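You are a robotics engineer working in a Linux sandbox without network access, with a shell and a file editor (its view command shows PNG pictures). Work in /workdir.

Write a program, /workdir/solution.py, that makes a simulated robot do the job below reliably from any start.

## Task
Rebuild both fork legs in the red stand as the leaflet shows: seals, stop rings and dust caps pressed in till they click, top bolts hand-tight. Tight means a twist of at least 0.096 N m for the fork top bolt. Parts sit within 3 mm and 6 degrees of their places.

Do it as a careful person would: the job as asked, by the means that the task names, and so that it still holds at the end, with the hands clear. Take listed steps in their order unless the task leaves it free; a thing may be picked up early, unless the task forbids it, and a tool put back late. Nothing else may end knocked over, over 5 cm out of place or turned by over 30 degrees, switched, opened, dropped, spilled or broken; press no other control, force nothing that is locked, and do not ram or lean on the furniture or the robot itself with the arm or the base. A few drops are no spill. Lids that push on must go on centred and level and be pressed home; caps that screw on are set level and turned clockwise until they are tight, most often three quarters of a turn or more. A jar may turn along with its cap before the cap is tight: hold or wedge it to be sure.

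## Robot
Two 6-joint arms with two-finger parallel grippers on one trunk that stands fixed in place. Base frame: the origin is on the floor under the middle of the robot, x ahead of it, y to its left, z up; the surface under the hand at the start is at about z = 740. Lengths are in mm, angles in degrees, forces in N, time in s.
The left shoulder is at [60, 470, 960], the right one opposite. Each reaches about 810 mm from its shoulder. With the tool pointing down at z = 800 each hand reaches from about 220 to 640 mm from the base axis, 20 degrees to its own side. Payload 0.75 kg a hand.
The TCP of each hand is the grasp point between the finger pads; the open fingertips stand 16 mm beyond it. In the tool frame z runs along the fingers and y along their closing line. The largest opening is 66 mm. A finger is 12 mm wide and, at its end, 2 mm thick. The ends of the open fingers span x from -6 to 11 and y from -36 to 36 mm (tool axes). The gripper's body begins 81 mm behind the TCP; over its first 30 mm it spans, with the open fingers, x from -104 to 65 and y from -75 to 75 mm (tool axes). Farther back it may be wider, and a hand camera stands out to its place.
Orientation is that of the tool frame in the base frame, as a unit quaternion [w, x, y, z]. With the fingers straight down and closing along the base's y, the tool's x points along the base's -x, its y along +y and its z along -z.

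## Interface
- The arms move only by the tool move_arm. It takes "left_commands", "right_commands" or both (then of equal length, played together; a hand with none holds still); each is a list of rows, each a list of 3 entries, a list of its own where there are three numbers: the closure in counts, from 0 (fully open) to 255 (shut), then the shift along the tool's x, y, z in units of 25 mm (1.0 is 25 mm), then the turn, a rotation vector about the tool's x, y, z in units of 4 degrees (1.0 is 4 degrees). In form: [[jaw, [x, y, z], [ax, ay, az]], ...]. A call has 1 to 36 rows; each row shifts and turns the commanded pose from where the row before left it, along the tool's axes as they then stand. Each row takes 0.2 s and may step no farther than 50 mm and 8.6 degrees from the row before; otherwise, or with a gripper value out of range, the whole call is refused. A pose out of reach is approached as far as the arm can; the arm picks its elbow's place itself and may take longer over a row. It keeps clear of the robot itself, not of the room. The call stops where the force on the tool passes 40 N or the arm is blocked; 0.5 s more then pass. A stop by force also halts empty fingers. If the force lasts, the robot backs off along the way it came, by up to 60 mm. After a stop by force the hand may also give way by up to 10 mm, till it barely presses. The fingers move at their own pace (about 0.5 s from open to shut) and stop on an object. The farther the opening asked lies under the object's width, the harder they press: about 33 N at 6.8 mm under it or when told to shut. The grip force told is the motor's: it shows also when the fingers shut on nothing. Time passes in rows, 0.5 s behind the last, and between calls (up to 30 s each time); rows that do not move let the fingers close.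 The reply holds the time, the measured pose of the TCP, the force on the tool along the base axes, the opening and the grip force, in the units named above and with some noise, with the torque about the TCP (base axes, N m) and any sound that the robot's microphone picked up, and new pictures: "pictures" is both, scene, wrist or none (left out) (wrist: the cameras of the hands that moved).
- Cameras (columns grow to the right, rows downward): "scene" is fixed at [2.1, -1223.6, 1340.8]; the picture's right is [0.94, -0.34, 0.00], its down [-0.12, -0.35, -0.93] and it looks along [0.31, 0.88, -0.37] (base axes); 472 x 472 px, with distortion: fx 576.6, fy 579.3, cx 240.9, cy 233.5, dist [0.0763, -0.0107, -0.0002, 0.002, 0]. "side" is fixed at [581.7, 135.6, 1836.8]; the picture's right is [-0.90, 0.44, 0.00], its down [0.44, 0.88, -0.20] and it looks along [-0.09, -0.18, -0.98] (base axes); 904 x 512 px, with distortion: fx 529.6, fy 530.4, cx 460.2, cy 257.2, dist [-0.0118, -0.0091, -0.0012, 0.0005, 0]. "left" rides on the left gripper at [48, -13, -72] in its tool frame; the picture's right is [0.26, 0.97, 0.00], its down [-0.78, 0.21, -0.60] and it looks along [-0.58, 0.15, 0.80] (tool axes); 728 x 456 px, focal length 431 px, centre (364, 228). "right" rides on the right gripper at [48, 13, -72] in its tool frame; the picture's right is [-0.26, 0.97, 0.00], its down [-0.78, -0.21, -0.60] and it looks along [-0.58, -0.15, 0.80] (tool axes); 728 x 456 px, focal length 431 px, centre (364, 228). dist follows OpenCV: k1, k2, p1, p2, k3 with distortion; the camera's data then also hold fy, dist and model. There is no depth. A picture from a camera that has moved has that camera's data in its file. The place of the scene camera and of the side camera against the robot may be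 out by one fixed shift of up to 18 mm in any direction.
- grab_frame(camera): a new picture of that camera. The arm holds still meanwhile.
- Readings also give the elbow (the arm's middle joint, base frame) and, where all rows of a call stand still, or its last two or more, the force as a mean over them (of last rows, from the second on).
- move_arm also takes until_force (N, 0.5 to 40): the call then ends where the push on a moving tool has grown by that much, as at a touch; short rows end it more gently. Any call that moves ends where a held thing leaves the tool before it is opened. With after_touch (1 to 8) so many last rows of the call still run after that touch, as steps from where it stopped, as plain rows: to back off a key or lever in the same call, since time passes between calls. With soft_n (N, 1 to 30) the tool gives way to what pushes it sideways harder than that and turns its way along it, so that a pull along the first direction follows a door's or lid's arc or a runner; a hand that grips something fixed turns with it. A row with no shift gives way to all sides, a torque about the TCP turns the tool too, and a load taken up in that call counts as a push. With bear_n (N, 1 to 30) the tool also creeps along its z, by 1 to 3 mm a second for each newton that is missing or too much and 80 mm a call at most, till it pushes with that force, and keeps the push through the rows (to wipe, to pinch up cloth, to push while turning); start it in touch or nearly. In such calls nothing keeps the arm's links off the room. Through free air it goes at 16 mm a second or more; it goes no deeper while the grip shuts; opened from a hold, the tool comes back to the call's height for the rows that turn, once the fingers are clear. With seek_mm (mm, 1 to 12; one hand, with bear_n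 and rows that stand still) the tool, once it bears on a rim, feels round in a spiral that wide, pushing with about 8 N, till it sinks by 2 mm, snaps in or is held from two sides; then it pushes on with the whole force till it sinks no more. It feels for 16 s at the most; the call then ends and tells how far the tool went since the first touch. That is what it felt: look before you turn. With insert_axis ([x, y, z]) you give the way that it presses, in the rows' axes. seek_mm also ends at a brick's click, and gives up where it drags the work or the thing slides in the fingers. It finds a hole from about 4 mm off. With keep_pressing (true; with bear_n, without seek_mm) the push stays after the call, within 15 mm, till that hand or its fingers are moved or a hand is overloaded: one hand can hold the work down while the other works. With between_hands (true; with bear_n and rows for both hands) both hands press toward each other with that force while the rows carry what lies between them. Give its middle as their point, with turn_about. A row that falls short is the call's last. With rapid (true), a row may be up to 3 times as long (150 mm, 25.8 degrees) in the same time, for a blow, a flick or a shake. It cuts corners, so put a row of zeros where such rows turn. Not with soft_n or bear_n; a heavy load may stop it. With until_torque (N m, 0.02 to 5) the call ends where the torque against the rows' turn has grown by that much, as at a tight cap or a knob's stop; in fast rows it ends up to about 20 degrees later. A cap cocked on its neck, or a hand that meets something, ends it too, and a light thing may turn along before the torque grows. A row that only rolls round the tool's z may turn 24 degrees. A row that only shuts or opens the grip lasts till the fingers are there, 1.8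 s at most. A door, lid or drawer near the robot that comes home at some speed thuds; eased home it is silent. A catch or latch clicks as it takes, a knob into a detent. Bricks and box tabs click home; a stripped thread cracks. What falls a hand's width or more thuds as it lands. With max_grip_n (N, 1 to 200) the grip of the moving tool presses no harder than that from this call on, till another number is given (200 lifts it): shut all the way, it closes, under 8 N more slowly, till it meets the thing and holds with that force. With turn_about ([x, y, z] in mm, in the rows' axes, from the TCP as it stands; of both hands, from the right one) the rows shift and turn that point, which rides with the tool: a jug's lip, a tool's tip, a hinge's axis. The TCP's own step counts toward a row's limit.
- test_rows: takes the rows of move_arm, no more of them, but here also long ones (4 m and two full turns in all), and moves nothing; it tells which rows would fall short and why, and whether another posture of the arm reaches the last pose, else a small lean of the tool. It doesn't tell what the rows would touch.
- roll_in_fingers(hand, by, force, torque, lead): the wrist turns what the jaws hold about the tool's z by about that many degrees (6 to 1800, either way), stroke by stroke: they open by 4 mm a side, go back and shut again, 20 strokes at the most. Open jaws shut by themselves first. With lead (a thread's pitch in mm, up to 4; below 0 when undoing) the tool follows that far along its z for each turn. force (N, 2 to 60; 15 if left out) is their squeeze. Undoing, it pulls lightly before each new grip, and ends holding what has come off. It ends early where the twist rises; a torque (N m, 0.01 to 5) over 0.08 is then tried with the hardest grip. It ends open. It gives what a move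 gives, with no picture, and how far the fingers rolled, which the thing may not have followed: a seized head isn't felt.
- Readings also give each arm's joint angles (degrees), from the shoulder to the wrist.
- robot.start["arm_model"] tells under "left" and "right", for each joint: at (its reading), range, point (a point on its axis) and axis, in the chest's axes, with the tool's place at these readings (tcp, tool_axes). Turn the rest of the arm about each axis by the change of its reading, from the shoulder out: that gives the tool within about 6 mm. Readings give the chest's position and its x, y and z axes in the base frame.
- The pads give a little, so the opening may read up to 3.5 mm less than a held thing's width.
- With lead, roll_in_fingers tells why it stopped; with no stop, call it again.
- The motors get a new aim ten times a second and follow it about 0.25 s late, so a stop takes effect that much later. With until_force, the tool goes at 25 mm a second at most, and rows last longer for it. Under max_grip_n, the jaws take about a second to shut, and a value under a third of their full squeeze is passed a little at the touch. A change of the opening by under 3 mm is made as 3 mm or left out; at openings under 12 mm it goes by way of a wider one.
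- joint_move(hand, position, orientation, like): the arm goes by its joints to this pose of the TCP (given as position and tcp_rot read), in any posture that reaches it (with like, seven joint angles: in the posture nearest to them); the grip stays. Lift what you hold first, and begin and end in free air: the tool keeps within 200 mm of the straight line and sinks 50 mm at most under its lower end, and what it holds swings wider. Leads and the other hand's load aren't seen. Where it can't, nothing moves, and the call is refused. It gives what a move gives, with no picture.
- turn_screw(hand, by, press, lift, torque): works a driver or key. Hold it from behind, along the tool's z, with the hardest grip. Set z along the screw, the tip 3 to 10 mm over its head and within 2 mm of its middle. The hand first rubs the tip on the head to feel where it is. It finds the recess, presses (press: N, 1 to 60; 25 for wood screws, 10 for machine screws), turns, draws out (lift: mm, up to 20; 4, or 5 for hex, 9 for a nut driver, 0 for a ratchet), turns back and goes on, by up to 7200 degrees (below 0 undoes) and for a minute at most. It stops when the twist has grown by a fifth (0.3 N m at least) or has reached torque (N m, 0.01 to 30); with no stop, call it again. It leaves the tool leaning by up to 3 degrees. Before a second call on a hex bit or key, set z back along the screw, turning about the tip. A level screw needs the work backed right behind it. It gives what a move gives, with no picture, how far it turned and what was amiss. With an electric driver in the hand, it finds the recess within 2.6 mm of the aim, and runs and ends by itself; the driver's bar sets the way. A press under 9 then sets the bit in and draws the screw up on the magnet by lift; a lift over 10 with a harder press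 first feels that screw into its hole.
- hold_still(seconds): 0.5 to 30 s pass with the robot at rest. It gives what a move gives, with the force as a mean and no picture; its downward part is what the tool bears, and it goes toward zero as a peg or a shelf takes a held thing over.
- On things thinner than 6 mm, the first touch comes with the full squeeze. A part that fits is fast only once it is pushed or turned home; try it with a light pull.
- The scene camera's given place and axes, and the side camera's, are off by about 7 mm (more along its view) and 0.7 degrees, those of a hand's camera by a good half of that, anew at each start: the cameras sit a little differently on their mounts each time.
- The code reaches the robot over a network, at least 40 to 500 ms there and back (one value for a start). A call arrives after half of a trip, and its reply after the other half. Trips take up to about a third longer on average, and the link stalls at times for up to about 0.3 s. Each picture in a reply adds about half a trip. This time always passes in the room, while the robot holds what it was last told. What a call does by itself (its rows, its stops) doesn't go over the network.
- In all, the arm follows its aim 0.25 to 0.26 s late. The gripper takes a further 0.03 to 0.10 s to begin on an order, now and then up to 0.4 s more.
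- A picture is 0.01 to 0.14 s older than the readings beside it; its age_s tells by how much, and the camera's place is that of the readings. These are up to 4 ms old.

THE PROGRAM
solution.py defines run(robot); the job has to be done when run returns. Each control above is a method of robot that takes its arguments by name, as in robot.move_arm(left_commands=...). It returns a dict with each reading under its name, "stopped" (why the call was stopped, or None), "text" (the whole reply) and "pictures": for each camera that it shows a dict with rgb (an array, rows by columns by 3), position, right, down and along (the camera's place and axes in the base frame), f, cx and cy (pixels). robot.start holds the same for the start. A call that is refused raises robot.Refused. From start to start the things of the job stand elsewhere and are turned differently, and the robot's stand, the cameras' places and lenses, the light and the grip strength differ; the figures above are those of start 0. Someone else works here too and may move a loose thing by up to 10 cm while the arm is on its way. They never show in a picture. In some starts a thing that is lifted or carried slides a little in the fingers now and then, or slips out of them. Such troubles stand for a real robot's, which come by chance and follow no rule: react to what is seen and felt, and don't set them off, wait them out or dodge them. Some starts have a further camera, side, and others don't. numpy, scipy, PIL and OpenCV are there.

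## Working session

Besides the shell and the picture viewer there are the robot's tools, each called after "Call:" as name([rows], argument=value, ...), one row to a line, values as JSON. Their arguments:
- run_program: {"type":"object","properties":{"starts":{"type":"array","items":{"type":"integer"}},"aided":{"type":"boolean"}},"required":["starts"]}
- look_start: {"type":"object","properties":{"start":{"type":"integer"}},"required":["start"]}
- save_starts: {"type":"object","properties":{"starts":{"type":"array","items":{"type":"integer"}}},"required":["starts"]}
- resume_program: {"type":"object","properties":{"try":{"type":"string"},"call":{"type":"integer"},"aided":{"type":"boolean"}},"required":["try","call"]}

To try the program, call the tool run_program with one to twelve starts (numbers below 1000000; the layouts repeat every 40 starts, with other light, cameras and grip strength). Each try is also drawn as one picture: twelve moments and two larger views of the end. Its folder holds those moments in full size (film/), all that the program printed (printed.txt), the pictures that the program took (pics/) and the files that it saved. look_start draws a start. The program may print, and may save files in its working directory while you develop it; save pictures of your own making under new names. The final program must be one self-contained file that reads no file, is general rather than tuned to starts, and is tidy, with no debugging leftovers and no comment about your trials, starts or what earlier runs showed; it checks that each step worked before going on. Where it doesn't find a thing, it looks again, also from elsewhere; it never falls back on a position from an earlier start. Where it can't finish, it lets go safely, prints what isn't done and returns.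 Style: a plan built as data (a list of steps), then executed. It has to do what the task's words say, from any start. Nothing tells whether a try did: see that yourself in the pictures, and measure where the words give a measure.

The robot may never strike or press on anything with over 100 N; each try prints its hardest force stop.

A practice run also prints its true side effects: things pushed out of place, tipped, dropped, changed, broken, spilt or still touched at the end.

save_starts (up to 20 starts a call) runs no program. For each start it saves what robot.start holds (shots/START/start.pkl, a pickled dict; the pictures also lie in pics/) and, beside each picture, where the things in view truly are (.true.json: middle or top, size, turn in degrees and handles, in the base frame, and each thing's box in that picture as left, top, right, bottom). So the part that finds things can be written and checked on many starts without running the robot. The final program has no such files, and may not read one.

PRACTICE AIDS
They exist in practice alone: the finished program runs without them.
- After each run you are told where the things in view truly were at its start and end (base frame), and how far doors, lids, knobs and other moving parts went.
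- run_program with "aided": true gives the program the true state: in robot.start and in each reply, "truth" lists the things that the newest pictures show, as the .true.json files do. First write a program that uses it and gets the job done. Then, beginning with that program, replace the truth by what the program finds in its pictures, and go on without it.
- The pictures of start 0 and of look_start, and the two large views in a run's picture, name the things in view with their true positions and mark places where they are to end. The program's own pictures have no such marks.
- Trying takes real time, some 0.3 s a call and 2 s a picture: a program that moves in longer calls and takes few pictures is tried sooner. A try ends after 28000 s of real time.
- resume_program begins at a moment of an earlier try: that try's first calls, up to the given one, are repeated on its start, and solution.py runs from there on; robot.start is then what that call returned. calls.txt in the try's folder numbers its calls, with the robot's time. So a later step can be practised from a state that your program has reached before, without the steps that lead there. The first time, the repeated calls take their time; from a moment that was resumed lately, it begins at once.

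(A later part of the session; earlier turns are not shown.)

```bash
cd /workdir; cat src/55_looking.py src/60_parts.py src/65_grasps.py
```

```text
# ---------------------------------------------------------------------------------------------------- looking

PARKED = np.array([0.0, -25, 95, 0, 75, 0])
KIT_GUESS = np.array([60.0, -20, 0])
AIMING_PIXEL = np.array([0.0, -0.24, 1])
VIEW_AXES = leaning(*np.array(list(itertools.product(range(0, 360, 12), range(4, 100, 8), range(0, 360, 45)))).T)
# Near views that teach an arm its errors where it will work: (x, y, z) on its own side, distance, dip.
NEAR_VIEWS = (((465, 60, 950), 140, 45), ((330, 135, 760), 170, 50), ((465, 60, 950), 230, 60),
              ((540, 110, 760), 200, 45), ((465, 60, 950), 170, 20))


def past_the_legs(eyes, points):
    """For each eye and point, whether the line between them clears both legs."""
    way = eyes[:, None] - points
    clear = np.ones(way.shape[:2], bool)
    for leg in LEG.values():
        reach = np.clip((RIM - points[:, 2]) / np.maximum(way[..., 2], 1), 0, 1)
        t = np.clip(((leg - points)[:, :2] * way[..., :2]).sum(-1) / ((way[..., :2] ** 2).sum(-1) + 1), 0, reach)
        clear &= norm((points + t[..., None] * way - leg)[..., :2]) > 42
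    return clear


def open_floor(points):
    """Whether a part could lie at each point: on the table, neither in the stand nor under the leaflet."""
    x, y = points[..., 0], points[..., 1]
    return (x > 244) & ((np.abs(x - 455) > 60) | (np.abs(y) > 80)) & ((x < 632) | (y > -50) | (y < -700))


def floor_cells(low, high):
    """Places on the table where a part could lie, on a grid."""
    cells = np.stack(np.meshgrid(np.arange(low[0], high[0] + 1, 20), np.arange(low[1], high[1] + 1, 20), [755]), -1)
    cells = cells.reshape(-1, 3).astype(float)
    return cells[open_floor(cells) & ((np.abs(cells[:, 0] - 465) > 55) | (np.abs(cells[:, 1]) > 100))]


class Crew:
    """Both arms with their cameras."""

    def __init__(self, robot):
        self.robot, self.room = robot, Room()
        self.arms = {hand: Arm(robot, hand, self.room) for hand in HANDS}
        self.calibrations, self.outlook = {}, {}
        for hand, other in zip(HANDS, HANDS[::-1]):
            self.arms[hand].other = self.arms[other]
            self.calibrations[hand] = Calibration(self.arms[hand], KIT_GUESS)
        self.room.put_robot(-KIT_GUESS)
        for hand, arm in self.arms.items():
            self.outlook[hand] = cv2.erode(View(arm, robot.start["pictures"][hand]).open_mask(), np.ones((61, 61)),
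                                           borderValue=0)

    def look(self, *arms):
        reply = arms[0].send(pictures="wrist", **{arm.hand + "_commands": [[arm.jaw, [0] * 3, [0] * 3]] for arm in arms})
        return [View(arm, reply["pictures"][arm.hand]) for arm in arms]

    def unanchor(self, arm):
        """Forgets the corrections that held only for the place where the arm has worked last."""
        self.calibrations[arm.hand].adopt(self.calibrations[arm.hand].x)

    def park(self, arm):
        self.unanchor(arm)
        if np.abs(arm.q - PARKED).max() > 8:
            arm.travel(PARKED)

    def covers(self, arm, cameras, points):
        """For each camera pose and point, whether a part there would be seen whole and near enough."""
        seen = carry(inverse(cameras), points)
        pixels = [364, 228] + 431 * seen[..., :2] / np.maximum(seen[..., 2:], 1)
        steep = unit(cameras[:, None, :3, 3] - points)[..., 2] > 0.6
        return ((sample(self.outlook[arm.hand], pixels) > 0.5) & steep & (norm(seen) < 460)
                & past_the_legs(cameras[:, :3, 3], points))

    def vantage(self, arm, target, distance, dip, judge=None, room=20.0):
        """Joint angles from which the arm's camera looks down on a target. judge(q, cameras) adds costs."""
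        axes = VIEW_AXES @ arm.mount[:3, :3]
        sight = axes @ unit(AIMING_PIXEL)
        cameras = frame(target - distance * sight, axes)
        q = arm.joints_for(cameras @ inverse(arm.mount))
        cost = (0.3 * posture_cost(q) + ((np.degrees(np.arcsin(-sight[:, 2])) - dip) / 10) ** 2
                + np.abs(q - arm.q).sum(1) / 400)
        ways = np.argsort(cost)[:min(400, np.isfinite(cost).sum())]
        if judge and len(ways):
            ways = ways[np.argsort(cost[ways] + judge(q[ways], cameras[ways]))]
        for some in np.array_split(ways, 8):
            free = some[arm.clearance(q[some]) > room] if len(some) else ()
            if len(free):
                return q[free[0]]
        return None

    def view_from(self, arm, q):
        arm.jaw = 0
        arm.travel(q)
        return self.look(arm)[0]

    def sameness(self, arm, q):
        """A cost for postures like those from which the arm has seen the kit already."""
        known = [view.q for view in self.calibrations[arm.hand].views] or [PARKED]
        return -np.minimum(np.abs(q[:, None] - np.array(known))[..., 3:].sum(-1).min(1) / 50, 2.5)

    def sweep(self, arm, cells, distance=320.0):
        """Gives one view after another till all the cells have been seen."""
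        while len(cells) > 2:
            crowd = (norm(cells[:, None] - cells) < 110).sum(1)
            target = cells[crowd.argmax()]
            q = self.vantage(arm, target, distance, 72, lambda q, cameras: self.sameness(arm, q)
                             - 9 * self.covers(arm, cameras, cells).sum(1) / crowd.max(), room=35)
            if q is not None:
                view = self.view_from(arm, q)
                yield view
                cells = cells[~self.covers(arm, view.camera[None], cells)[0]]
            cells = cells[norm(cells - target) > 45]

    def find_kit(self, arm):
        """Looks from high up till the kit is found, and tells the other arm, too, where it stands."""
        calibration, other = self.calibrations[arm.hand], self.calibrations[arm.other.hand]
        for x, y, dip in ((450, 60, 65), (400, 150, 60), (500, 0, 55), (400, -50, 55), (520, 180, 65)):
            q = self.vantage(arm, np.array([x, y * SIDE[arm.hand], 760]), 440, dip, room=55)
            if q is not None and calibration.add(self.view_from(arm, q), 40 if other.views else 160):
                if not other.views:
                    other.adopt(np.r_[np.zeros(6), calibration.x[6:9], np.zeros(6)])
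                self.room.put_robot(calibration.x[6:9])
                return
        raise Trouble("the %s hand's camera does not find the tray" % arm.hand)

    def survey(self, arm):
        """Looks over the arm's half of the table and learns the arm's errors on the way. Gives the views."""
        calibration, side, views = self.calibrations[arm.hand], SIDE[arm.hand], []
        self.park(arm.other)
        self.find_kit(arm)
        for view in self.sweep(arm, floor_cells((260, -40), (660, 500)) * [1, side, 1]):
            views.append(view)
            calibration.add(view, 15)
        for target, distance, dip in NEAR_VIEWS:
            q = self.vantage(arm, np.multiply(target, [1, side, 1]), distance, dip, lambda q, _: self.sameness(arm, q), 30)
            if q is not None:
                calibration.add(self.view_from(arm, q), 5)
        if len(calibration.views) < 5 or calibration.refine() < 0.5:
            raise Trouble("the %s hand's views of the tray do not agree" % arm.hand)
        for view in views:
            view.camera = calibration.camera(calibration.x, view)
        return views
# ---------------------------------------------------------------------------------------------------- finding parts

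DARK, PALE, GOLD, BLUE = range(4)
TRAY_COLOUR, WOOD_COLOUR = np.array([0.865, 1.0, 0.985]), np.array([0.99, 0.9, 0.74])
# A part's main paint and, for parts of two paints, the other one with the height under which it shows.
COATS = {"washer": (GOLD,), "seal": (DARK,), "ring": (PALE,), "driver": (BLUE,), "tube": (PALE, GOLD, -111),
         "cap": (DARK,), "damper": (PALE,), "spring": (DARK,), "spacer": (PALE,), "bolt": (GOLD, PALE, -1.2)}
OUTLINES = dict(SHAPES, ring=Shape((16.2, -1.4, 0), (18.6, -1.4, 0), (18.6, 0.6, 0), (16.2, 0.6, 0)))
LYING_SLOPE = {"tube": 0, "damper": 2.7, "spring": 0, "spacer": 0, "bolt": -13, "driver": 3.9}
MAP_CELL = 1.5


def ramp(value, zero, one):
    return np.clip((value - zero) / (one - zero), 0, 1)


def paints_of(view):
    """How dark, pale, golden and blue each pixel is. Tray and table give the light's colour and strength."""
    if view.paints is None:
        cells = floor_cells((260, -500), (610, 500))
        cells[:, 2] = floor_at(cells[:, :2])
        cells = cells[view.shows(cells, STAND + LEGS, 3)]
        rgb = cv2.GaussianBlur(view.rgb.astype(np.float32), (0, 0), 0.6)
        light = np.full(3, 140.0)
        if len(cells) > 8:
            light = np.median(sample(rgb, view.project(cells)) / np.where(cells[:, 2:] == TRAY, TRAY_COLOUR, WOOD_COLOUR), 0)
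        r, g, b = cv2.split(rgb / light.astype(np.float32))
        value, warmth, green = (r + g + b) / 3, (r - b) / (r + b + 0.1), (g - r) / (g + r + 0.1)
        grey = ramp(np.abs(warmth + 0.01), 0.13, 0.08)
        view.paints = np.dstack([ramp(value, 0.62, 0.5) * ramp(np.abs(warmth + 0.03), 0.16, 0.1),
                                 ramp(value, 0.5, 0.62) * grey * np.maximum(ramp(green, 0.055, 0.03), ramp(value, 1.3, 1.5)),
                                 np.maximum(ramp(warmth, 0.22, 0.3), ramp(g - b, 0.27, 0.37)) * ramp(green, -0.3, -0.22),
                                 ramp(warmth, -0.18, -0.28)])
    return view.paints


def likeness(views, kind, pose, others=()):
    """How well a part at this pose and the patches of its paints cover each other (0 to 1)."""
    shape, (paint, *lower) = OUTLINES[kind], COATS[kind]
    count = np.arange(900)
    around = np.sqrt(count * 0.7548777 % 1)[:, None] * (shape.radius + 4) * about(2, count * 137.50776)[:, :, 0]
    local = around + Z * (shape.bottom - 3 + (shape.length + 6) * (count * 0.5698403 % 1))[:, None]
    points, both, either = carry(pose, local), 0.0, 1e-6
    for view in views:
        clear = view.shows(points, others, 1.5)
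        if clear.mean() > 0.08:
            eye = carry(inverse(pose), view.camera[:3, 3])
            heights = shape.hit(eye, local[clear] + 400 * unit(local[clear] - eye))
            seen, inside = sample(paints_of(view), view.project(points[clear])), np.isfinite(heights)
            right = np.where(heights < lower[1], seen[:, lower[0]], seen[:, paint]) if lower else seen[:, paint]
            weight = 1 / norm(eye)
            both += weight * right[inside].sum()
            either += weight * (inside.sum() + seen[~inside, paint].sum())
    return both / either


def attitudes(kind):
    """The poses in which a part can rest on a level floor at the origin."""
    shape, poses = SHAPES[kind], []
    if shape.length < 70:
        poses.append(frame(-Z * shape.bottom))
        if not HANDLING[kind].either_end:
            poses.append(frame(Z * shape.top, about(0, 180)))
    if kind in LYING_SLOPE:
        step = np.clip(700 / shape.length, 4, 22.5)
        yaws = np.arange(0, 180 if HANDLING[kind].either_end else 360, step)
        poses += list(frame(Z * 0.9 * shape.radius, about(2, yaws) @ about(1, 90 - LYING_SLOPE[kind])))
    return poses


def footprint(kind, pose):
    """A pattern that answers to a part's main paint as seen from above, with none of that paint round it."""
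    shape, (_, *lower) = OUTLINES[kind], COATS[kind]
    reach = np.abs(pose[:2, 2]) * shape.length / 2 + shape.radius + 6
    grid = np.stack(np.meshgrid(*[MAP_CELL * np.arange(-int(r / MAP_CELL), int(r / MAP_CELL) + 1) for r in reach], [-50],
                                indexing="ij"), -1)[:, :, 0]
    heights = shape.hit(carry(inverse(pose), Z * 1e4), carry(inverse(pose), grid.reshape(-1, 3))).reshape(grid.shape[:2])
    inside = (heights >= (lower[1] if lower else -np.inf)).astype(np.float32)
    around = cv2.dilate(inside, cv2.getStructuringElement(cv2.MORPH_ELLIPSE, (7, 7))) - inside
    return inside / (inside.sum() + 1e-6) - 0.8 * around / (around.sum() + 1e-6)


def rough_places(views, kind, low, high):
    """Poses at which the pictures, laid onto the floor, show a patch like the part."""
    poses, total, count = attitudes(kind), 0.0, 0.05
    for view in views:
        points, values, seen = floor_picture(view, paints_of(view)[..., COATS[kind][0]], low, high, MAP_CELL,
                                             min(pose[2, 3] for pose in poses) + 2 * (kind == "bolt"))
        way = view.camera[:3, 3] - points
        weight = seen * ramp(unit(way)[..., 2], 0.3, 0.8) * (300 / np.maximum(norm(way), 200)) ** 2
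        total, count = total + weight * values, count + weight
    scores = np.array([cv2.filter2D((total / count).astype(np.float32), -1, footprint(kind, pose)) for pose in poses])
    best = scores.max(0) * open_floor(points)
    peaks = np.argwhere((best == cv2.dilate(best, np.ones((15, 15)))) & (best > 0.2))
    for i, j in peaks[np.argsort(-best[tuple(peaks.T)])][:10]:
        window = np.s_[max(i - 6, 0):i + 7, max(j - 6, 0):j + 7]
        spots = points[window].reshape(-1, 3)[scores[(slice(None),) + window].reshape(len(poses), -1).argmax(1)]
        yield [shifted(pose, np.r_[spot[:2], floor_at(spot[:2])]) for pose, spot in zip(poses, spots)]


def over_the_edge(kind, pose):
    """The pose itself and, near the tray's front or back edge, the poses of a part that hangs over it."""
    poses = [pose]
    for edge, side in ((TRAY_LOW[0], -1), (TRAY_HIGH[0], 1)):
        if abs(pose[0, 3] - edge) < SHAPES[kind].radius + 8 and SHAPES[kind].length < 70:
            middle = np.r_[pose[:2, 3], pose[2, 3] - floor_at(pose[:2, 3]) + TABLE + 5]
            poses += [frame(middle, about(1, side * tilt) @ pose[:3, :3]) for tilt in (16, 30)]
    return poses


def best_views(views, pose, others, count=3):
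    """The nearest few views that show a place."""
    points = pose[:3, 3] + circle(14, 3, 8)
    worth = np.array([view.shows(points, others).mean() / norm(view.camera[:3, 3] - pose[:3, 3]) for view in views])
    return [views[k] for k in np.argsort(-worth)[:count] if worth[k] > 1 / 900]


def refit(views, kind, pose, others, shift=3.0, tilt=4.0, reaches=(12, 4, 2)):
    """Fits a resting part to the views. Gives the part and how sure it is (0 to 1)."""
    shape = SHAPES[kind]
    spin = 25 if kind == "bolt" else 0.01
    lean = np.full(2, tilt * min(1.0, 40 / shape.length))
    spread = np.r_[np.maximum(shift * norm(pose[:2, :3].T), 0.6 + tilt / 4), lean, spin]
    pose, share, count = fit_body(views, shape, pose, spread, pivot=pose, others=others, reaches=reaches)
    return Part(kind, pose), (0.65 * likeness(views, kind, pose, others) + 0.35 * share) * (count > 15)


def taken(place, known):
    """Whether a known part lies at a place, as seen from above."""
    for part in known:
        along = np.clip((place - part.place) @ part.pose[:3, 2], part.shape.bottom, part.shape.top)
        if norm((carry(part.pose, Z * along) - place)[:2]) < part.shape.radius + 2:
            return True
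    return False


def bodies_near(place, parts):
    return STAND + LEGS + [(part.shape, part.pose) for part in parts if norm(part.place - place) < 100 + part.shape.top]


def spot(views, kind, low, high, known):
    """The parts of a kind that the views may show between two corners, but for the known ones, each with its sureness."""
    found = []
    for poses in rough_places(views, kind, low, high):
        if taken(poses[0][:3, 3], known):
            continue
        others = bodies_near(poses[0][:3, 3], known)
        near = best_views(views, poses[0], others)
        poses = [variant for pose in poses for variant in over_the_edge(kind, pose)]
        alike = np.array([likeness(near, kind, pose, others) + 0.03 * (pose[2, 2] > 0.5) for pose in poses])
        fits = [refit(near, kind, poses[k], others) for k in np.argsort(-alike)[:4] if alike[k] > max(0.3, alike.max() - 0.15)]
        found += sorted(fits, key=lambda fit: -fit[1] - 0.06 * (fit[0].pose[2, 2] > 0.5))[:1]
    return found
# ---------------------------------------------------------------------------------------------------- choosing grasps

@dataclass(frozen=True)
class Handling:
    """How a kind of part is held. Heights are those of the lowest fingertip corner along the part's own axis."""
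    width: float
    heights: tuple
    ahead: float
    tilt: float
    gap: float = 0.0
    force: float = 200.0
    either_end: bool = False


HANDLING = {
    "washer": Handling(36, (-2.5, -0.8), 1, 40, force=15, either_end=True),
    "seal": Handling(37, (0,), 2, 45, gap=32),
    "ring": Handling(36, (-2.5, -0.6), 1, 40, force=12, either_end=True),
    "driver": Handling(35.4, (-14,), 6, 55),
    "tube": Handling(26, (-8, -25, 15, 45), 6, 62),
    "cap": Handling(45, (-3,), 3, 52, gap=41.5),
    "damper": Handling(20.6, (39.5,), 3.5, 60),
    "spring": Handling(18, (8, -10, 40), 5.5, 60, either_end=True),
    "spacer": Handling(20, (0, 5), 2, 52, either_end=True),
    "bolt": Handling(22.4, (3,), 1, 55),
}
TILTS, ALL_TILTS = np.arange(34, 91, 4), np.arange(34, 147, 8)
THIN = ("washer", "ring")
UPSIDE_DOWN = frame(np.zeros(3), about(0, 180))
LOWEST_CORNER = {0: np.array([8.49, 0, 15.84]), 180: np.array([-1.27, 0, 15.84])}
FINGERS = len(finger_balls(0))
HOVER, ENTRY = 35.0, 80.0


def grasp(tilt, roll, height, ahead):
    """The tool's pose in a part's frame, with its lowest fingertip corner at that height, a little past the axis."""
    axes = leaning(0, tilt, roll)
    return frame(np.array([ahead, 0, height]) - axes @ LOWEST_CORNER[roll], axes)


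def turned_about(pose, angles):
    """A pose turned about its own z by each of the angles."""
    return pose @ frame(np.zeros(3), about(2, np.asarray(angles, float)))


def drawn_back(pose, distance):
    """A tool pose drawn back along its fingers and a little upward."""
    return shifted(pose, distance * unit(0.4 * Z - pose[..., :3, 2]))


def posture_cost(q):
    """Postures near a joint's end, with the elbow stretched or the wrist straight, are less exact."""
    room = joint_room(q)
    return np.where(room < 0, np.inf, 0.25 * np.maximum(12 - room, 0) + (np.maximum(75 - q[..., 2], 0) / 18) ** 2
                    + (np.maximum(32 - q[..., 4], 0) / 10) ** 2)


def crowding_cost(clear, fingers, body):
    """Grows as the fingers and the rest of the arm come near to things, and is infinite under the given least room."""
    near, rest = clear[:, :FINGERS].min(1) - fingers, clear[:, FINGERS:].min(1) - body
    return np.where((near < 0) | (rest < 0), np.inf, np.maximum(3 - near, 0) ** 2 / 3 + np.maximum(10 - rest, 0) ** 2 / 30)


def pose_costs(arm, stages, gap, skip=(), fingers=1.0, body=3.0, given=0.0):
    """The cost of each of many ways, each given as a few tool poses that the arm has to pass."""
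    joints = [arm.joints_for(poses) for poses in stages]
    cost = given + posture_cost(joints[0])
    for q in joints[1:]:
        cost = np.where((joint_room(q) < -2) | (np.abs(q - joints[0]).max(-1) > 60), np.inf, cost)
    crowding = np.zeros(cost.shape)
    for q in joints:
        open_ways = np.isfinite(cost + crowding)
        if open_ways.any():
            centres, radii = arm.balls(q[open_ways], gap, loaded=False)
            clear = arm.room.distance(centres, skip) - radii
            crowding[open_ways] = np.maximum(crowding[open_ways], crowding_cost(clear, fingers, body))
    return cost + crowding


def grasps_of(kind, tilts=TILTS):
    """The ways to hold a kind of part, and how much each differs from the best way."""
    handling = HANDLING[kind]
    ways = list(itertools.product(tilts, (0, 180), handling.heights))
    camera_below = -1.0 if kind == "bolt" else 2.5
    return (np.array([grasp(tilt, roll, height, handling.ahead) for tilt, roll, height in ways]),
            np.array([((tilt - handling.tilt) / 14) ** 2 + camera_below * (roll == 0) + handling.heights.index(height)
                      for tilt, roll, height in ways]))


def release_gap(kind):
    return min(FULL_GAP, HANDLING[kind].width + 11)


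def set_down_costs(arm, kind, grasps, pose):
    """What it costs, with each grasp, to hold a part at a pose, turned about its own axis as is best."""
    poses = turned_about(pose, np.arange(0, 360, 6))[None] @ grasps[:, None]
    skip = [(hand, kind) for hand in HANDS if kind in THIN]
    return pose_costs(arm, [poses, shifted(poses, Z * 25)], release_gap(kind), skip).min(1)


@dataclass
class Pick:
    cost: float
    grasp: np.ndarray
    gap: float


def plan_pick(arm, part, grasps, costs):
    """The best way for an arm to take a part, given what each grasp costs later on."""
    handling, best = HANDLING[part.kind], Pick(np.inf, None, 0.0)
    usable = np.isfinite(costs)
    angles = np.arange(0, 360, 7.5)
    turns = turned_about(np.eye(4), angles)
    turn_cost = np.abs(angles % 60 - 30) / -12 + 2.5 if part.kind == "bolt" else np.zeros(len(angles))
    if handling.either_end:
        turns, turn_cost = np.vstack([turns, UPSIDE_DOWN @ turns]), np.tile(turn_cost, 2)
    held = turns[None] @ grasps[usable, None]
    poses = part.pose @ held
    given = costs[usable, None] + turn_cost + np.where(poses[..., 2, 2] > -0.2, np.inf, 0)
    if abs(part.pose[2, 2]) < 0.5:
        given = given + (np.degrees(np.arcsin(np.abs(poses[..., 2, 1]))) / 20) ** 2
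    skip = [part] + [(hand, part.kind) for hand in HANDS if part.kind in THIN]
    for extra, spare in ((0.0, 16), (2.0, 9)):
        if usable.any() and best.cost > given.min() + extra + 1:
            gap = min(FULL_GAP, handling.width + spare)
            stages = [poses, drawn_back(poses, HOVER / 2), drawn_back(poses, ENTRY), shifted(poses, Z * 45)]
            cost = pose_costs(arm, stages, gap, skip, -1.0 if part.kind in THIN else 1.0, given=given + extra)
            if cost.min() < best.cost:
                best = Pick(cost.min(), held[np.unravel_index(cost.argmin(), cost.shape)], gap)
    return best
```

```bash
cd /workdir; cat src/70_fetching.py; cat src/78_screwing.py
```

```text
# ---------------------------------------------------------------------------------------------------- fetching parts

STOCK = dict({kind: 2 for kind in HANDLING}, driver=1)
SURE, SEEN = 0.6, 0.45
SURE_OF = {"ring": 0.45, "damper": 0.52, "spring": 0.55, "spacer": 0.68}
TABLE_LOW, TABLE_HIGH = np.array([230.0, -620]), np.array([760.0, 620])
PINCH = frame([2.0, 0, 8])
IN_HAND_SPREAD = np.array([2.0, 0.5, 2.0, 1.0, 6.0, 1.0])


def squeeze_of(arm):
    """How the fingers make a held rubber ring oval, as a stretch of its own frame."""
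    if not HANDLING[arm.held.kind].gap:
        return np.eye(3)
    across = unit(arm.held.pose[1, :3] * [1, 1, 0])
    along, share = np.cross(Z, across), max(0.0, 1 - arm.gap / (2 * arm.held.shape.radius))
    return np.eye(3) - 0.5 * share * np.outer(across, across) + 0.1 * share * np.outer(along, along)


def feels_held(arm):
    """Whether opening and grip force fit the part that the hand is thought to hold."""
    return 0.6 * HANDLING[arm.held.kind].width < arm.gap < 2 * arm.held.shape.radius + 3 and arm.grip_force > 0.45


class Porter(Crew):
    """Knows where the loose parts lie, and takes them up and puts them down."""

    def __init__(self, robot):
        super().__init__(robot)
        self.fitted, self.driver_home = set(), None

    def missing(self, kind):
        held = [arm.held for arm in self.arms.values() if arm.held]
        return (STOCK[kind] - sum(part.kind == kind for part in self.room.parts + held)
                - sum((hand, kind) in self.fitted for hand in HANDS))

    def census(self, views, kinds, low=TABLE_LOW, high=TABLE_HIGH):
        """Notes the missing parts of these kinds that the views show."""
        fits = [fit for kind in kinds if self.missing(kind) > 0 for fit in spot(views, kind, low, high, self.room.parts)]
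        for part, sureness in sorted(fits, key=lambda fit: -fit[1]):
            if sureness > SURE_OF.get(part.kind, SURE) and self.missing(part.kind) > 0 and not taken(part.place, self.room.parts):
                self.room.parts.append(part)

    def take_stock(self):
        """Finds the kit and all its parts."""
        self.room.parts = []
        views = [view for arm in self.arms.values() for view in self.survey(arm)]
        usual = [("driver", frame(DRIVER_HOME))] + [(kind, holder_pose(kind, hand)) for kind in HOLDERS for hand in HANDS]
        for kind, pose in usual:
            others = bodies_near(pose[:3, 3], self.room.parts)
            part, sureness = refit(best_views(views, pose, others), kind, pose, others, 1.0, 0.5)
            if sureness > SEEN:
                self.room.parts.append(Part(kind, pose) if norm(part.place - pose[:3, 3]) < 2.5 else part)
        self.census(views, STOCK)
        for kind in STOCK:
            self.search(kind)

    def search(self, kind, around=None):
        """Looks for the missing parts of a kind, first round a place and then all over the table."""
        cells = floor_cells(TABLE_LOW + 30, TABLE_HIGH - 30)
        apart = norm((cells - (DRIVER_HOME if around is None else around))[:, :2])
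        for radius, distance in ((125, 270), (300, 320), (900, 360))[2 * (around is None):]:
            for arm in sorted(self.arms.values(), key=lambda arm: norm(cells[apart.argmin()] - arm.base)):
                own = cells[(apart < radius) & (cells[:, 1] * SIDE[arm.hand] > -70)]
                if self.missing(kind) <= 0 or len(own) < 10:
                    continue
                self.park(arm.other)
                self.unanchor(arm)
                views, margin = [], 25 + SHAPES[kind].top
                for view in self.sweep(arm, own, distance):
                    views.append(view)
                    self.census(views, [kind], own[:, :2].min(0) - margin, own[:, :2].max(0) + margin)
                    if self.missing(kind) <= 0:
                        break

    def sight(self, arm, part):
        """Looks at a part from near by and corrects its pose. A part that is not there any more counts as lost."""
        view, = self.look(arm)
        others = bodies_near(part.place, [other for other in self.room.parts if other is not part])
        level = abs(part.pose[2, 2]) > 0.996 or (abs(part.pose[2, 2]) < 0.02 and part.kind in HOLDERS)
        found, sureness = refit([view], part.kind, part.pose, others, 2.0, 0.7 if level else 4.0, (26, 9, 4, 2))
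        if sureness < SEEN:
            self.room.parts.remove(part)
            arm.lost = part
            raise Trouble("the %s is not where it was" % part.kind)
        part.pose = found.pose

    def take(self, arm, part, grasps, costs):
        """Picks a part up in the best way. Tells whether there is a way at all."""
        self.park(arm.other)
        self.unanchor(arm)
        for _ in range(3):
            pick, expected = plan_pick(arm, part, grasps, costs), part.pose
            if np.isinf(pick.cost):
                return False
            arm.jaw = jaw_for(pick.gap)
            arm.travel(arm.joints_for(drawn_back(part.pose @ pick.grasp, ENTRY)))
            self.sight(arm, part)
            knuckle = carry(pick.grasp, -Z * 22)
            if norm(carry(part.pose, knuckle) - carry(expected, knuckle)) < 4:
                break
        arm.glide(drawn_back(part.pose @ pick.grasp, HOVER), 12)
        self.sight(arm, part)
        goal = part.pose @ pick.grasp
        tips = carry(goal, finger_balls(pick.gap)[:, :3])
        grazing = self.room.distance(tips, [part] + [(hand, part.kind) for hand in HANDS]).min() < 1.0
        goal = shifted(goal, Z * 2 * grazing)
        arm.glide(shifted(drawn_back(goal, 1), Z), 7)
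        arm.settle(goal, PINCH[:3, 3], 0.8, 0.6, 1.2)
        if grazing:
            arm.dip(PINCH[:3, 3], 4)
        self.grip(arm, part)
        arm.glide(shifted(arm.pose, Z * 45), 8)
        self.find_in_hand(arm, self.look(arm))
        return True

    def grip(self, arm, part):
        """Shuts the fingers on a part, which draws its axis into their middle plane."""
        handling, pose = HANDLING[part.kind], inverse(arm.pose) @ part.pose
        if handling.either_end and pose[2, 2] > 0:
            pose = pose @ UPSIDE_DOWN
        if part.kind == "driver" and self.driver_home is None:
            self.driver_home = part.pose if part.pose[2, 2] > 0.99 else frame(DRIVER_HOME)
        middle, axis = pose[:3, 3], pose[:3, 2]
        pinched = middle + axis * ((PINCH[:3, 3] - middle) @ axis)
        straight = frame(pinched * [1, 0, 1], turn_onto(axis, axis * [1, 0, 1]))
        self.room.parts.remove(part)
        arm.held = Part(part.kind, straight @ shifted(pose, -pinched))
        arm.set_gap(handling.gap, 3, max_grip_n=handling.force)
        if not feels_held(arm):
            arm.lose()

    def find_in_hand(self, arm, views, others=()):
        """Measures how the held part sits in the fingers, also when it has swung or slid in them. Tells whether it is seen."""
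        kind, tool = arm.held.kind, views[0].tool
        pivot, best = tool @ PINCH, (-1.0, None)
        guesses = [shifted(pivot @ frame(np.zeros(3), about(1, swing)) @ inverse(PINCH) @ arm.held.pose, -Z * slide)
                   for slide in (0, 5, 10) for swing in (0, 7, -7, 15, -15, 28, -28)]
        alike = np.array([likeness(views, kind, guess, others) for guess in guesses])
        for k in dict.fromkeys([0] + list(np.argsort(-alike)[:2])):
            pose, share, count = fit_body(views, arm.held.shape, guesses[k], IN_HAND_SPREAD, pivot, others, (25, 8, 4, 2),
                                          squeeze_of(arm))
            sureness = (0.6 * share + 0.4 * likeness(views, kind, pose, others)) * (count > 15) - 0.03 * (k > 0)
            best = max(best, (sureness, pose), key=lambda fit: fit[0])
            if sureness > 0.62:
                break
        if not feels_held(arm) and (best[0] < 0.62 or not HANDLING[kind].gap):
            arm.lose()
        if best[0] > 0.35:
            arm.held.pose = inverse(tool) @ best[1]
        return best[0] > 0.35

    def let_go(self, arm):
        """Opens the fingers and takes the hand away. Gives the part as it was at that moment."""
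        part, arm.held = Part(arm.held.kind, arm.pose @ arm.held.pose), None
        arm.set_gap(release_gap(part.kind), 2)
        self.room.parts.append(part)
        arm.clear_off()
        return part

    def rests(self, arm, kind):
        """Poses in which a part can be laid aside on an arm's half of the tray: in its holder, or where there is most room."""
        if kind in HOLDERS and not taken(holder_pose(kind, arm.hand)[:3, 3], self.room.parts):
            return [holder_pose(kind, arm.hand)]
        cells = floor_cells((320, 40), (540, 340)) * [1, SIDE[arm.hand], 1]
        around = np.array([circle(radius, 0, 20) for radius in range(0, 70, 5)])
        room = np.cumprod((self.room.distance(cells[:, None, None] + around) > 5.5).all(2), 1).sum(1)
        spots = [cells[np.argmax(room - norm(cells[:, :2] - [x, y * SIDE[arm.hand]]) / 40)] for x, y in ((420, 250), (340, 70))]
        return [shifted(pose, np.r_[spot[:2], TRAY]) for spot in spots for pose in attitudes(kind) if pose[2, 2] > -0.5]

    def set_down(self, arm, rests):
        """Puts the held part down at the handiest of some poses and looks whether it stays there."""
        kind, angles = arm.held.kind, np.arange(-180, 180, 6)
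        self.park(arm.other)
        self.unanchor(arm)
        poses = np.array([turned_about(rest, angles) for rest in rests])
        tools = poses @ inverse(arm.held.pose)
        cost = pose_costs(arm, [tools, shifted(tools, Z * 45)], release_gap(kind), [(hand, kind) for hand in HANDS if kind in THIN],
                          -4.0, given=np.abs(angles) * (kind == "driver") + 3 * (poses[..., 2, 2] < 0.5))
        if np.isinf(cost.min()):
            raise Trouble("the %s hand finds no way to put the %s down" % (arm.hand, kind))
        pose = poses[np.unravel_index(cost.argmin(), cost.shape)]
        arm.travel(arm.joints_for(shifted(pose, Z * 45) @ inverse(arm.held.pose)))
        self.find_in_hand(arm, self.look(arm))
        goal = pose @ inverse(arm.held.pose)
        arm.glide(shifted(goal, Z * 5))
        arm.settle(shifted(goal, Z * 4), arm.held.place, 1.0, 1.2, 1.5, 5)
        arm.dip(arm.held.place, 1 + carry(arm.pose, arm.held.place)[2] - pose[2, 3])
        part = self.let_go(arm)
        part.pose = pose
        self.sight(arm, part)

    def put_aside(self, arm):
        """Puts the driver back where it stood, and any other part where it can be taken up anew."""
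        if arm.held.kind == "driver":
            self.set_down(arm, [self.driver_home])
            self.driver_home = None
        else:
            self.set_down(arm, self.rests(arm, arm.held.kind))

    def relay(self, arm, part, grasps, costs):
        """Moves a part, with either hand and in any grasp, to where the arm can take it in one of the grasps it needs."""
        rests = self.rests(arm, part.kind)
        handy = np.array([plan_pick(arm, Part(part.kind, rest), grasps, costs).cost for rest in rests])
        any_grasps = grasps_of(part.kind, ALL_TILTS)[0]
        for k in np.argsort(handy)[:np.isfinite(handy).sum()]:
            for porter in (arm, arm.other):
                if self.take(porter, part, any_grasps, set_down_costs(porter, part.kind, any_grasps, rests[k])):
                    self.set_down(porter, [rests[k]])
                    return self.room.parts[-1]
        raise Trouble("the hands find no way to take the %s" % part.kind)

    def fetch(self, arm, kind, spot):
        """Takes up a part so that the arm can then hold it upright at a spot."""
        for hand in self.arms.values():
            if hand.held and (hand is not arm or hand.held.kind != kind):
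                self.put_aside(hand)
        if arm.held:
            return
        grasps, costs = grasps_of(kind)
        costs = costs + set_down_costs(arm, kind, grasps, frame(spot))
        if not any(part.kind == kind for part in self.room.parts):
            self.search(kind)
        parts = [part for part in self.room.parts if part.kind == kind]
        if not parts:
            raise Trouble("no %s is to be seen" % kind)
        part = max(parts, key=lambda part: part.place[1] * SIDE[arm.hand] + 1000 * (part.place[2] > 900))
        if not self.take(arm, part, grasps, costs) and not self.take(arm, self.relay(arm, part, grasps, costs), grasps, costs):
            raise Trouble("the %s hand finds no way to take the %s" % (arm.hand, kind))
# ---------------------------------------------------------------------------------------------------- screwing

BOLT_SEATED = 1067.5
HAND_TIGHT = 0.15
HEADINGS = np.arange(-180, 180, 3)
# The lengths of a stroke to choose from, each with its cost.
STROKES = ((114, 0), (60, 3), (48, 12), (30, 25))


def heading_of(pose):
    return np.degrees(np.arctan2(pose[1, 2], pose[0, 2]))


class Mechanic(Fitter):
    """Screws the top bolt in by strokes of the whole arm round the bolt, while the other hand holds the tube."""

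    def swing(self, arm, poses):
        """Turns the gripped bolt through the poses. Tells whether the twist has stopped it."""
        stopped = arm.follow(arm.joints_for(poses), touching=True, until_torque=HAND_TIGHT)
        if stopped and "torque" not in stopped:
            raise Trouble("the %s arm was %s" % (arm.hand, stopped))
        return bool(stopped)

    def start_thread(self, arm):
        """Gives the bolt its first turn before the fingers leave it, so that the thread takes it level."""
        bolt = self.over(arm, -7.5) @ arm.held.pose
        poses = turned_about(bolt, -np.arange(0, 61, 5)) @ inverse(arm.held.pose)
        q = arm.joints_for(poses)
        free = np.isfinite(pose_costs(arm, [shifted(poses, Z * 8)], arm.gap, fingers=-3)) & (arm.apart(q, arm.other.q) > 12)
        count = np.argmin(np.r_[free & (np.abs(np.diff(q, axis=0, prepend=q[:1])).max(1) < 25), False])
        if count > 1:
            self.swing(arm, poses[:count])

    def plan_strokes(self, arm):
        """The helper's pose on the tube, and the grasp and the range of headings for the strokes."""
        helper, leg = arm.other, LEG[arm.hand]
        ways = list(itertools.product(range(54, 91, 6), (0, 180), (992, 1004, 1016)))
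        grasps = np.array([grasp(tilt, roll, height, 7) for tilt, roll, height in ways])
        holds = (turned_about(frame(leg), HEADINGS[::2])[None] @ grasps[:, None]).reshape(-1, 4, 4)
        hold_costs = pose_costs(helper, [holds, self.before(holds)], 46, fingers=0)
        ways = list(itertools.product(range(55, 80, 6), (0, 180)))
        grasps = np.array([grasp(tilt, roll, 3, 1) for tilt, roll in ways])
        poses = turned_about(frame(leg + Z * 1070), HEADINGS)[None] @ grasps[:, None]
        q = arm.joints_for(poses)
        costs = pose_costs(arm, [poses, shifted(poses, Z * 28)], 32, [(arm.hand, "tube")],
                           given=np.array([[(tilt - 55) / 8 + 3 * (roll == 180)] for tilt, roll in ways]))
        usable, best = np.isfinite(costs) & (np.abs(np.gradient(q, axis=1)).max(-1) < 12), (np.inf,)
        for k in np.argsort(hold_costs)[:min(40, np.isfinite(hold_costs).sum()) * usable.any()]:
            free = usable.copy()
            free[usable] = arm.apart(q[usable], helper.joints_for(holds[k])) > 12
            for span, cost in STROKES:
                worst = maximum_filter1d(np.where(free, costs, np.inf), span // 3 + 1, mode="constant", cval=np.inf)
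                way, middle = np.unravel_index(worst.argmin(), worst.shape)
                best = min(best, (hold_costs[k] + worst.min() + cost, holds[k], grasps[way], HEADINGS[middle] + span / 2,
                                  HEADINGS[middle] - span / 2), key=lambda plan: plan[0])
        if np.isinf(best[0]):
            raise Trouble("the hands find no way to hold the tube and turn the bolt")
        return best[1:]

    @staticmethod
    def before(poses):
        return shifted(poses, -50 * unit(poses[..., :3, 2] * [1, 1, 0]))

    def hold_tube(self, helper, hold):
        self.unanchor(helper)
        helper.jaw = jaw_for(46)
        helper.travel(helper.joints_for(self.before(hold)))
        anchor(self.look(helper)[0], SHAPES["capped leg"], frame(LEG[helper.other.hand]))
        helper.glide(hold)
        helper.settle(hold, PINCH[:3, 3], 0.8, 2.0, 2.0, 5)
        helper.set_gap(0, 2, max_grip_n=200)
        if abs(helper.gap - 25.3) > 3:
            raise Trouble("the %s hand has not got hold of the tube" % helper.hand)

    def measure_bolt(self, arm, bolt):
        """The bolt's pose on the tube, from a fresh look."""
        views, mouth = self.look(arm), mouth_of(arm.hand, "bolt")
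        anchor(views[0], *mouth, [(SHAPES["bolt"], bolt)])
        fits = [fit_body(views, SHAPES["bolt"], start, [0.5, 0.5, 1.2, 0.3, 0.3, 14], others=[mouth])
                for start in turned_about(bolt, (0, 30))]
        pose, share, _ = max(fits, key=lambda fit: fit[1])
        if share < 0.35:
            self.doubt(arm.hand, "bolt", "the bolt is not seen on the tube")
        pose = fit_together(views, mouth, SHAPES["bolt"], pose, [0.3, 0.3, 0.7, 0.2, 0.2, 4], frame(pose[:3, 3]))
        return frame(LEG[arm.hand] + Z * pose[2, 3], about(2, np.degrees(np.arctan2(pose[1, 0], pose[0, 0]))))

    def screw_tight(self, hand, kind):
        arm, helper = self.arms[hand], self.arms[hand].other
        hold, way, high, low = self.plan_strokes(arm)
        flats = 60 * max(1, round((high - low) / 60))
        lead, pinch = min(flats - (high - low), 12), carry(inverse(way), Z * 7)

        def around(headings, height):
            return turned_about(frame(LEG[hand] + Z * height), headings) @ way

        self.park(arm)
        self.hold_tube(helper, hold)
        bolt = frame(LEG[hand] + Z * SEATS[kind].height)
        arm.jaw = jaw_for(33)
        arm.travel(arm.joints_for(around(high, bolt[2, 3] + 24)))
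        bolt = self.measure_bolt(arm, bolt)
        arm.glide(around(high, bolt[2, 3] + 1), 5)
        stops, past_seat, turned = 0, 0.0, 0.0
        while stops < 2 and past_seat < 240:
            if turned > 2800:
                raise Trouble("the bolt does not go down")
            bolt = self.measure_bolt(arm, bolt)
            height, seated = bolt[2, 3], bolt[2, 3] < BOLT_SEATED + 0.45
            start = min(high, high + lead - (high + lead + 8 - np.degrees(np.arctan2(bolt[1, 0], bolt[0, 0]))) % 60 + 8)
            start = max(start, low + 12)
            arm.glide(around(start, height + 0.5))
            arm.settle(around(start, height + 0.3), pinch, 0.9, 1.0, 2.5, 3)
            arm.set_gap(0, 2, max_grip_n=200)
            if not 16.5 < arm.gap < 23.5:
                raise Trouble("the fingers have missed the bolt's head")
            tight = self.swing(arm, around(np.linspace(start, low, int((start - low) / (3 if seated else 7)) + 2)[1:], height - 1))
            end = heading_of(arm.pose)
            stops, past_seat, turned = (stops + tight) * seated, (past_seat + start - end) * seated, turned + max(start - end, 30)
            bolt = frame(LEG[hand] + Z * height, about(2, end))
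            arm.set_gap(33, 1)
            arm.follow(arm.joints_for(around(np.linspace(end, high, int(abs(high - end) / 7) + 3)[1:], height + 1)))
        arm.glide(shifted(arm.pose, Z * 28), 7)
        self.park(arm)
        helper.set_gap(46, 2)
        helper.glide(self.before(helper.pose), 10, touching=True)
```

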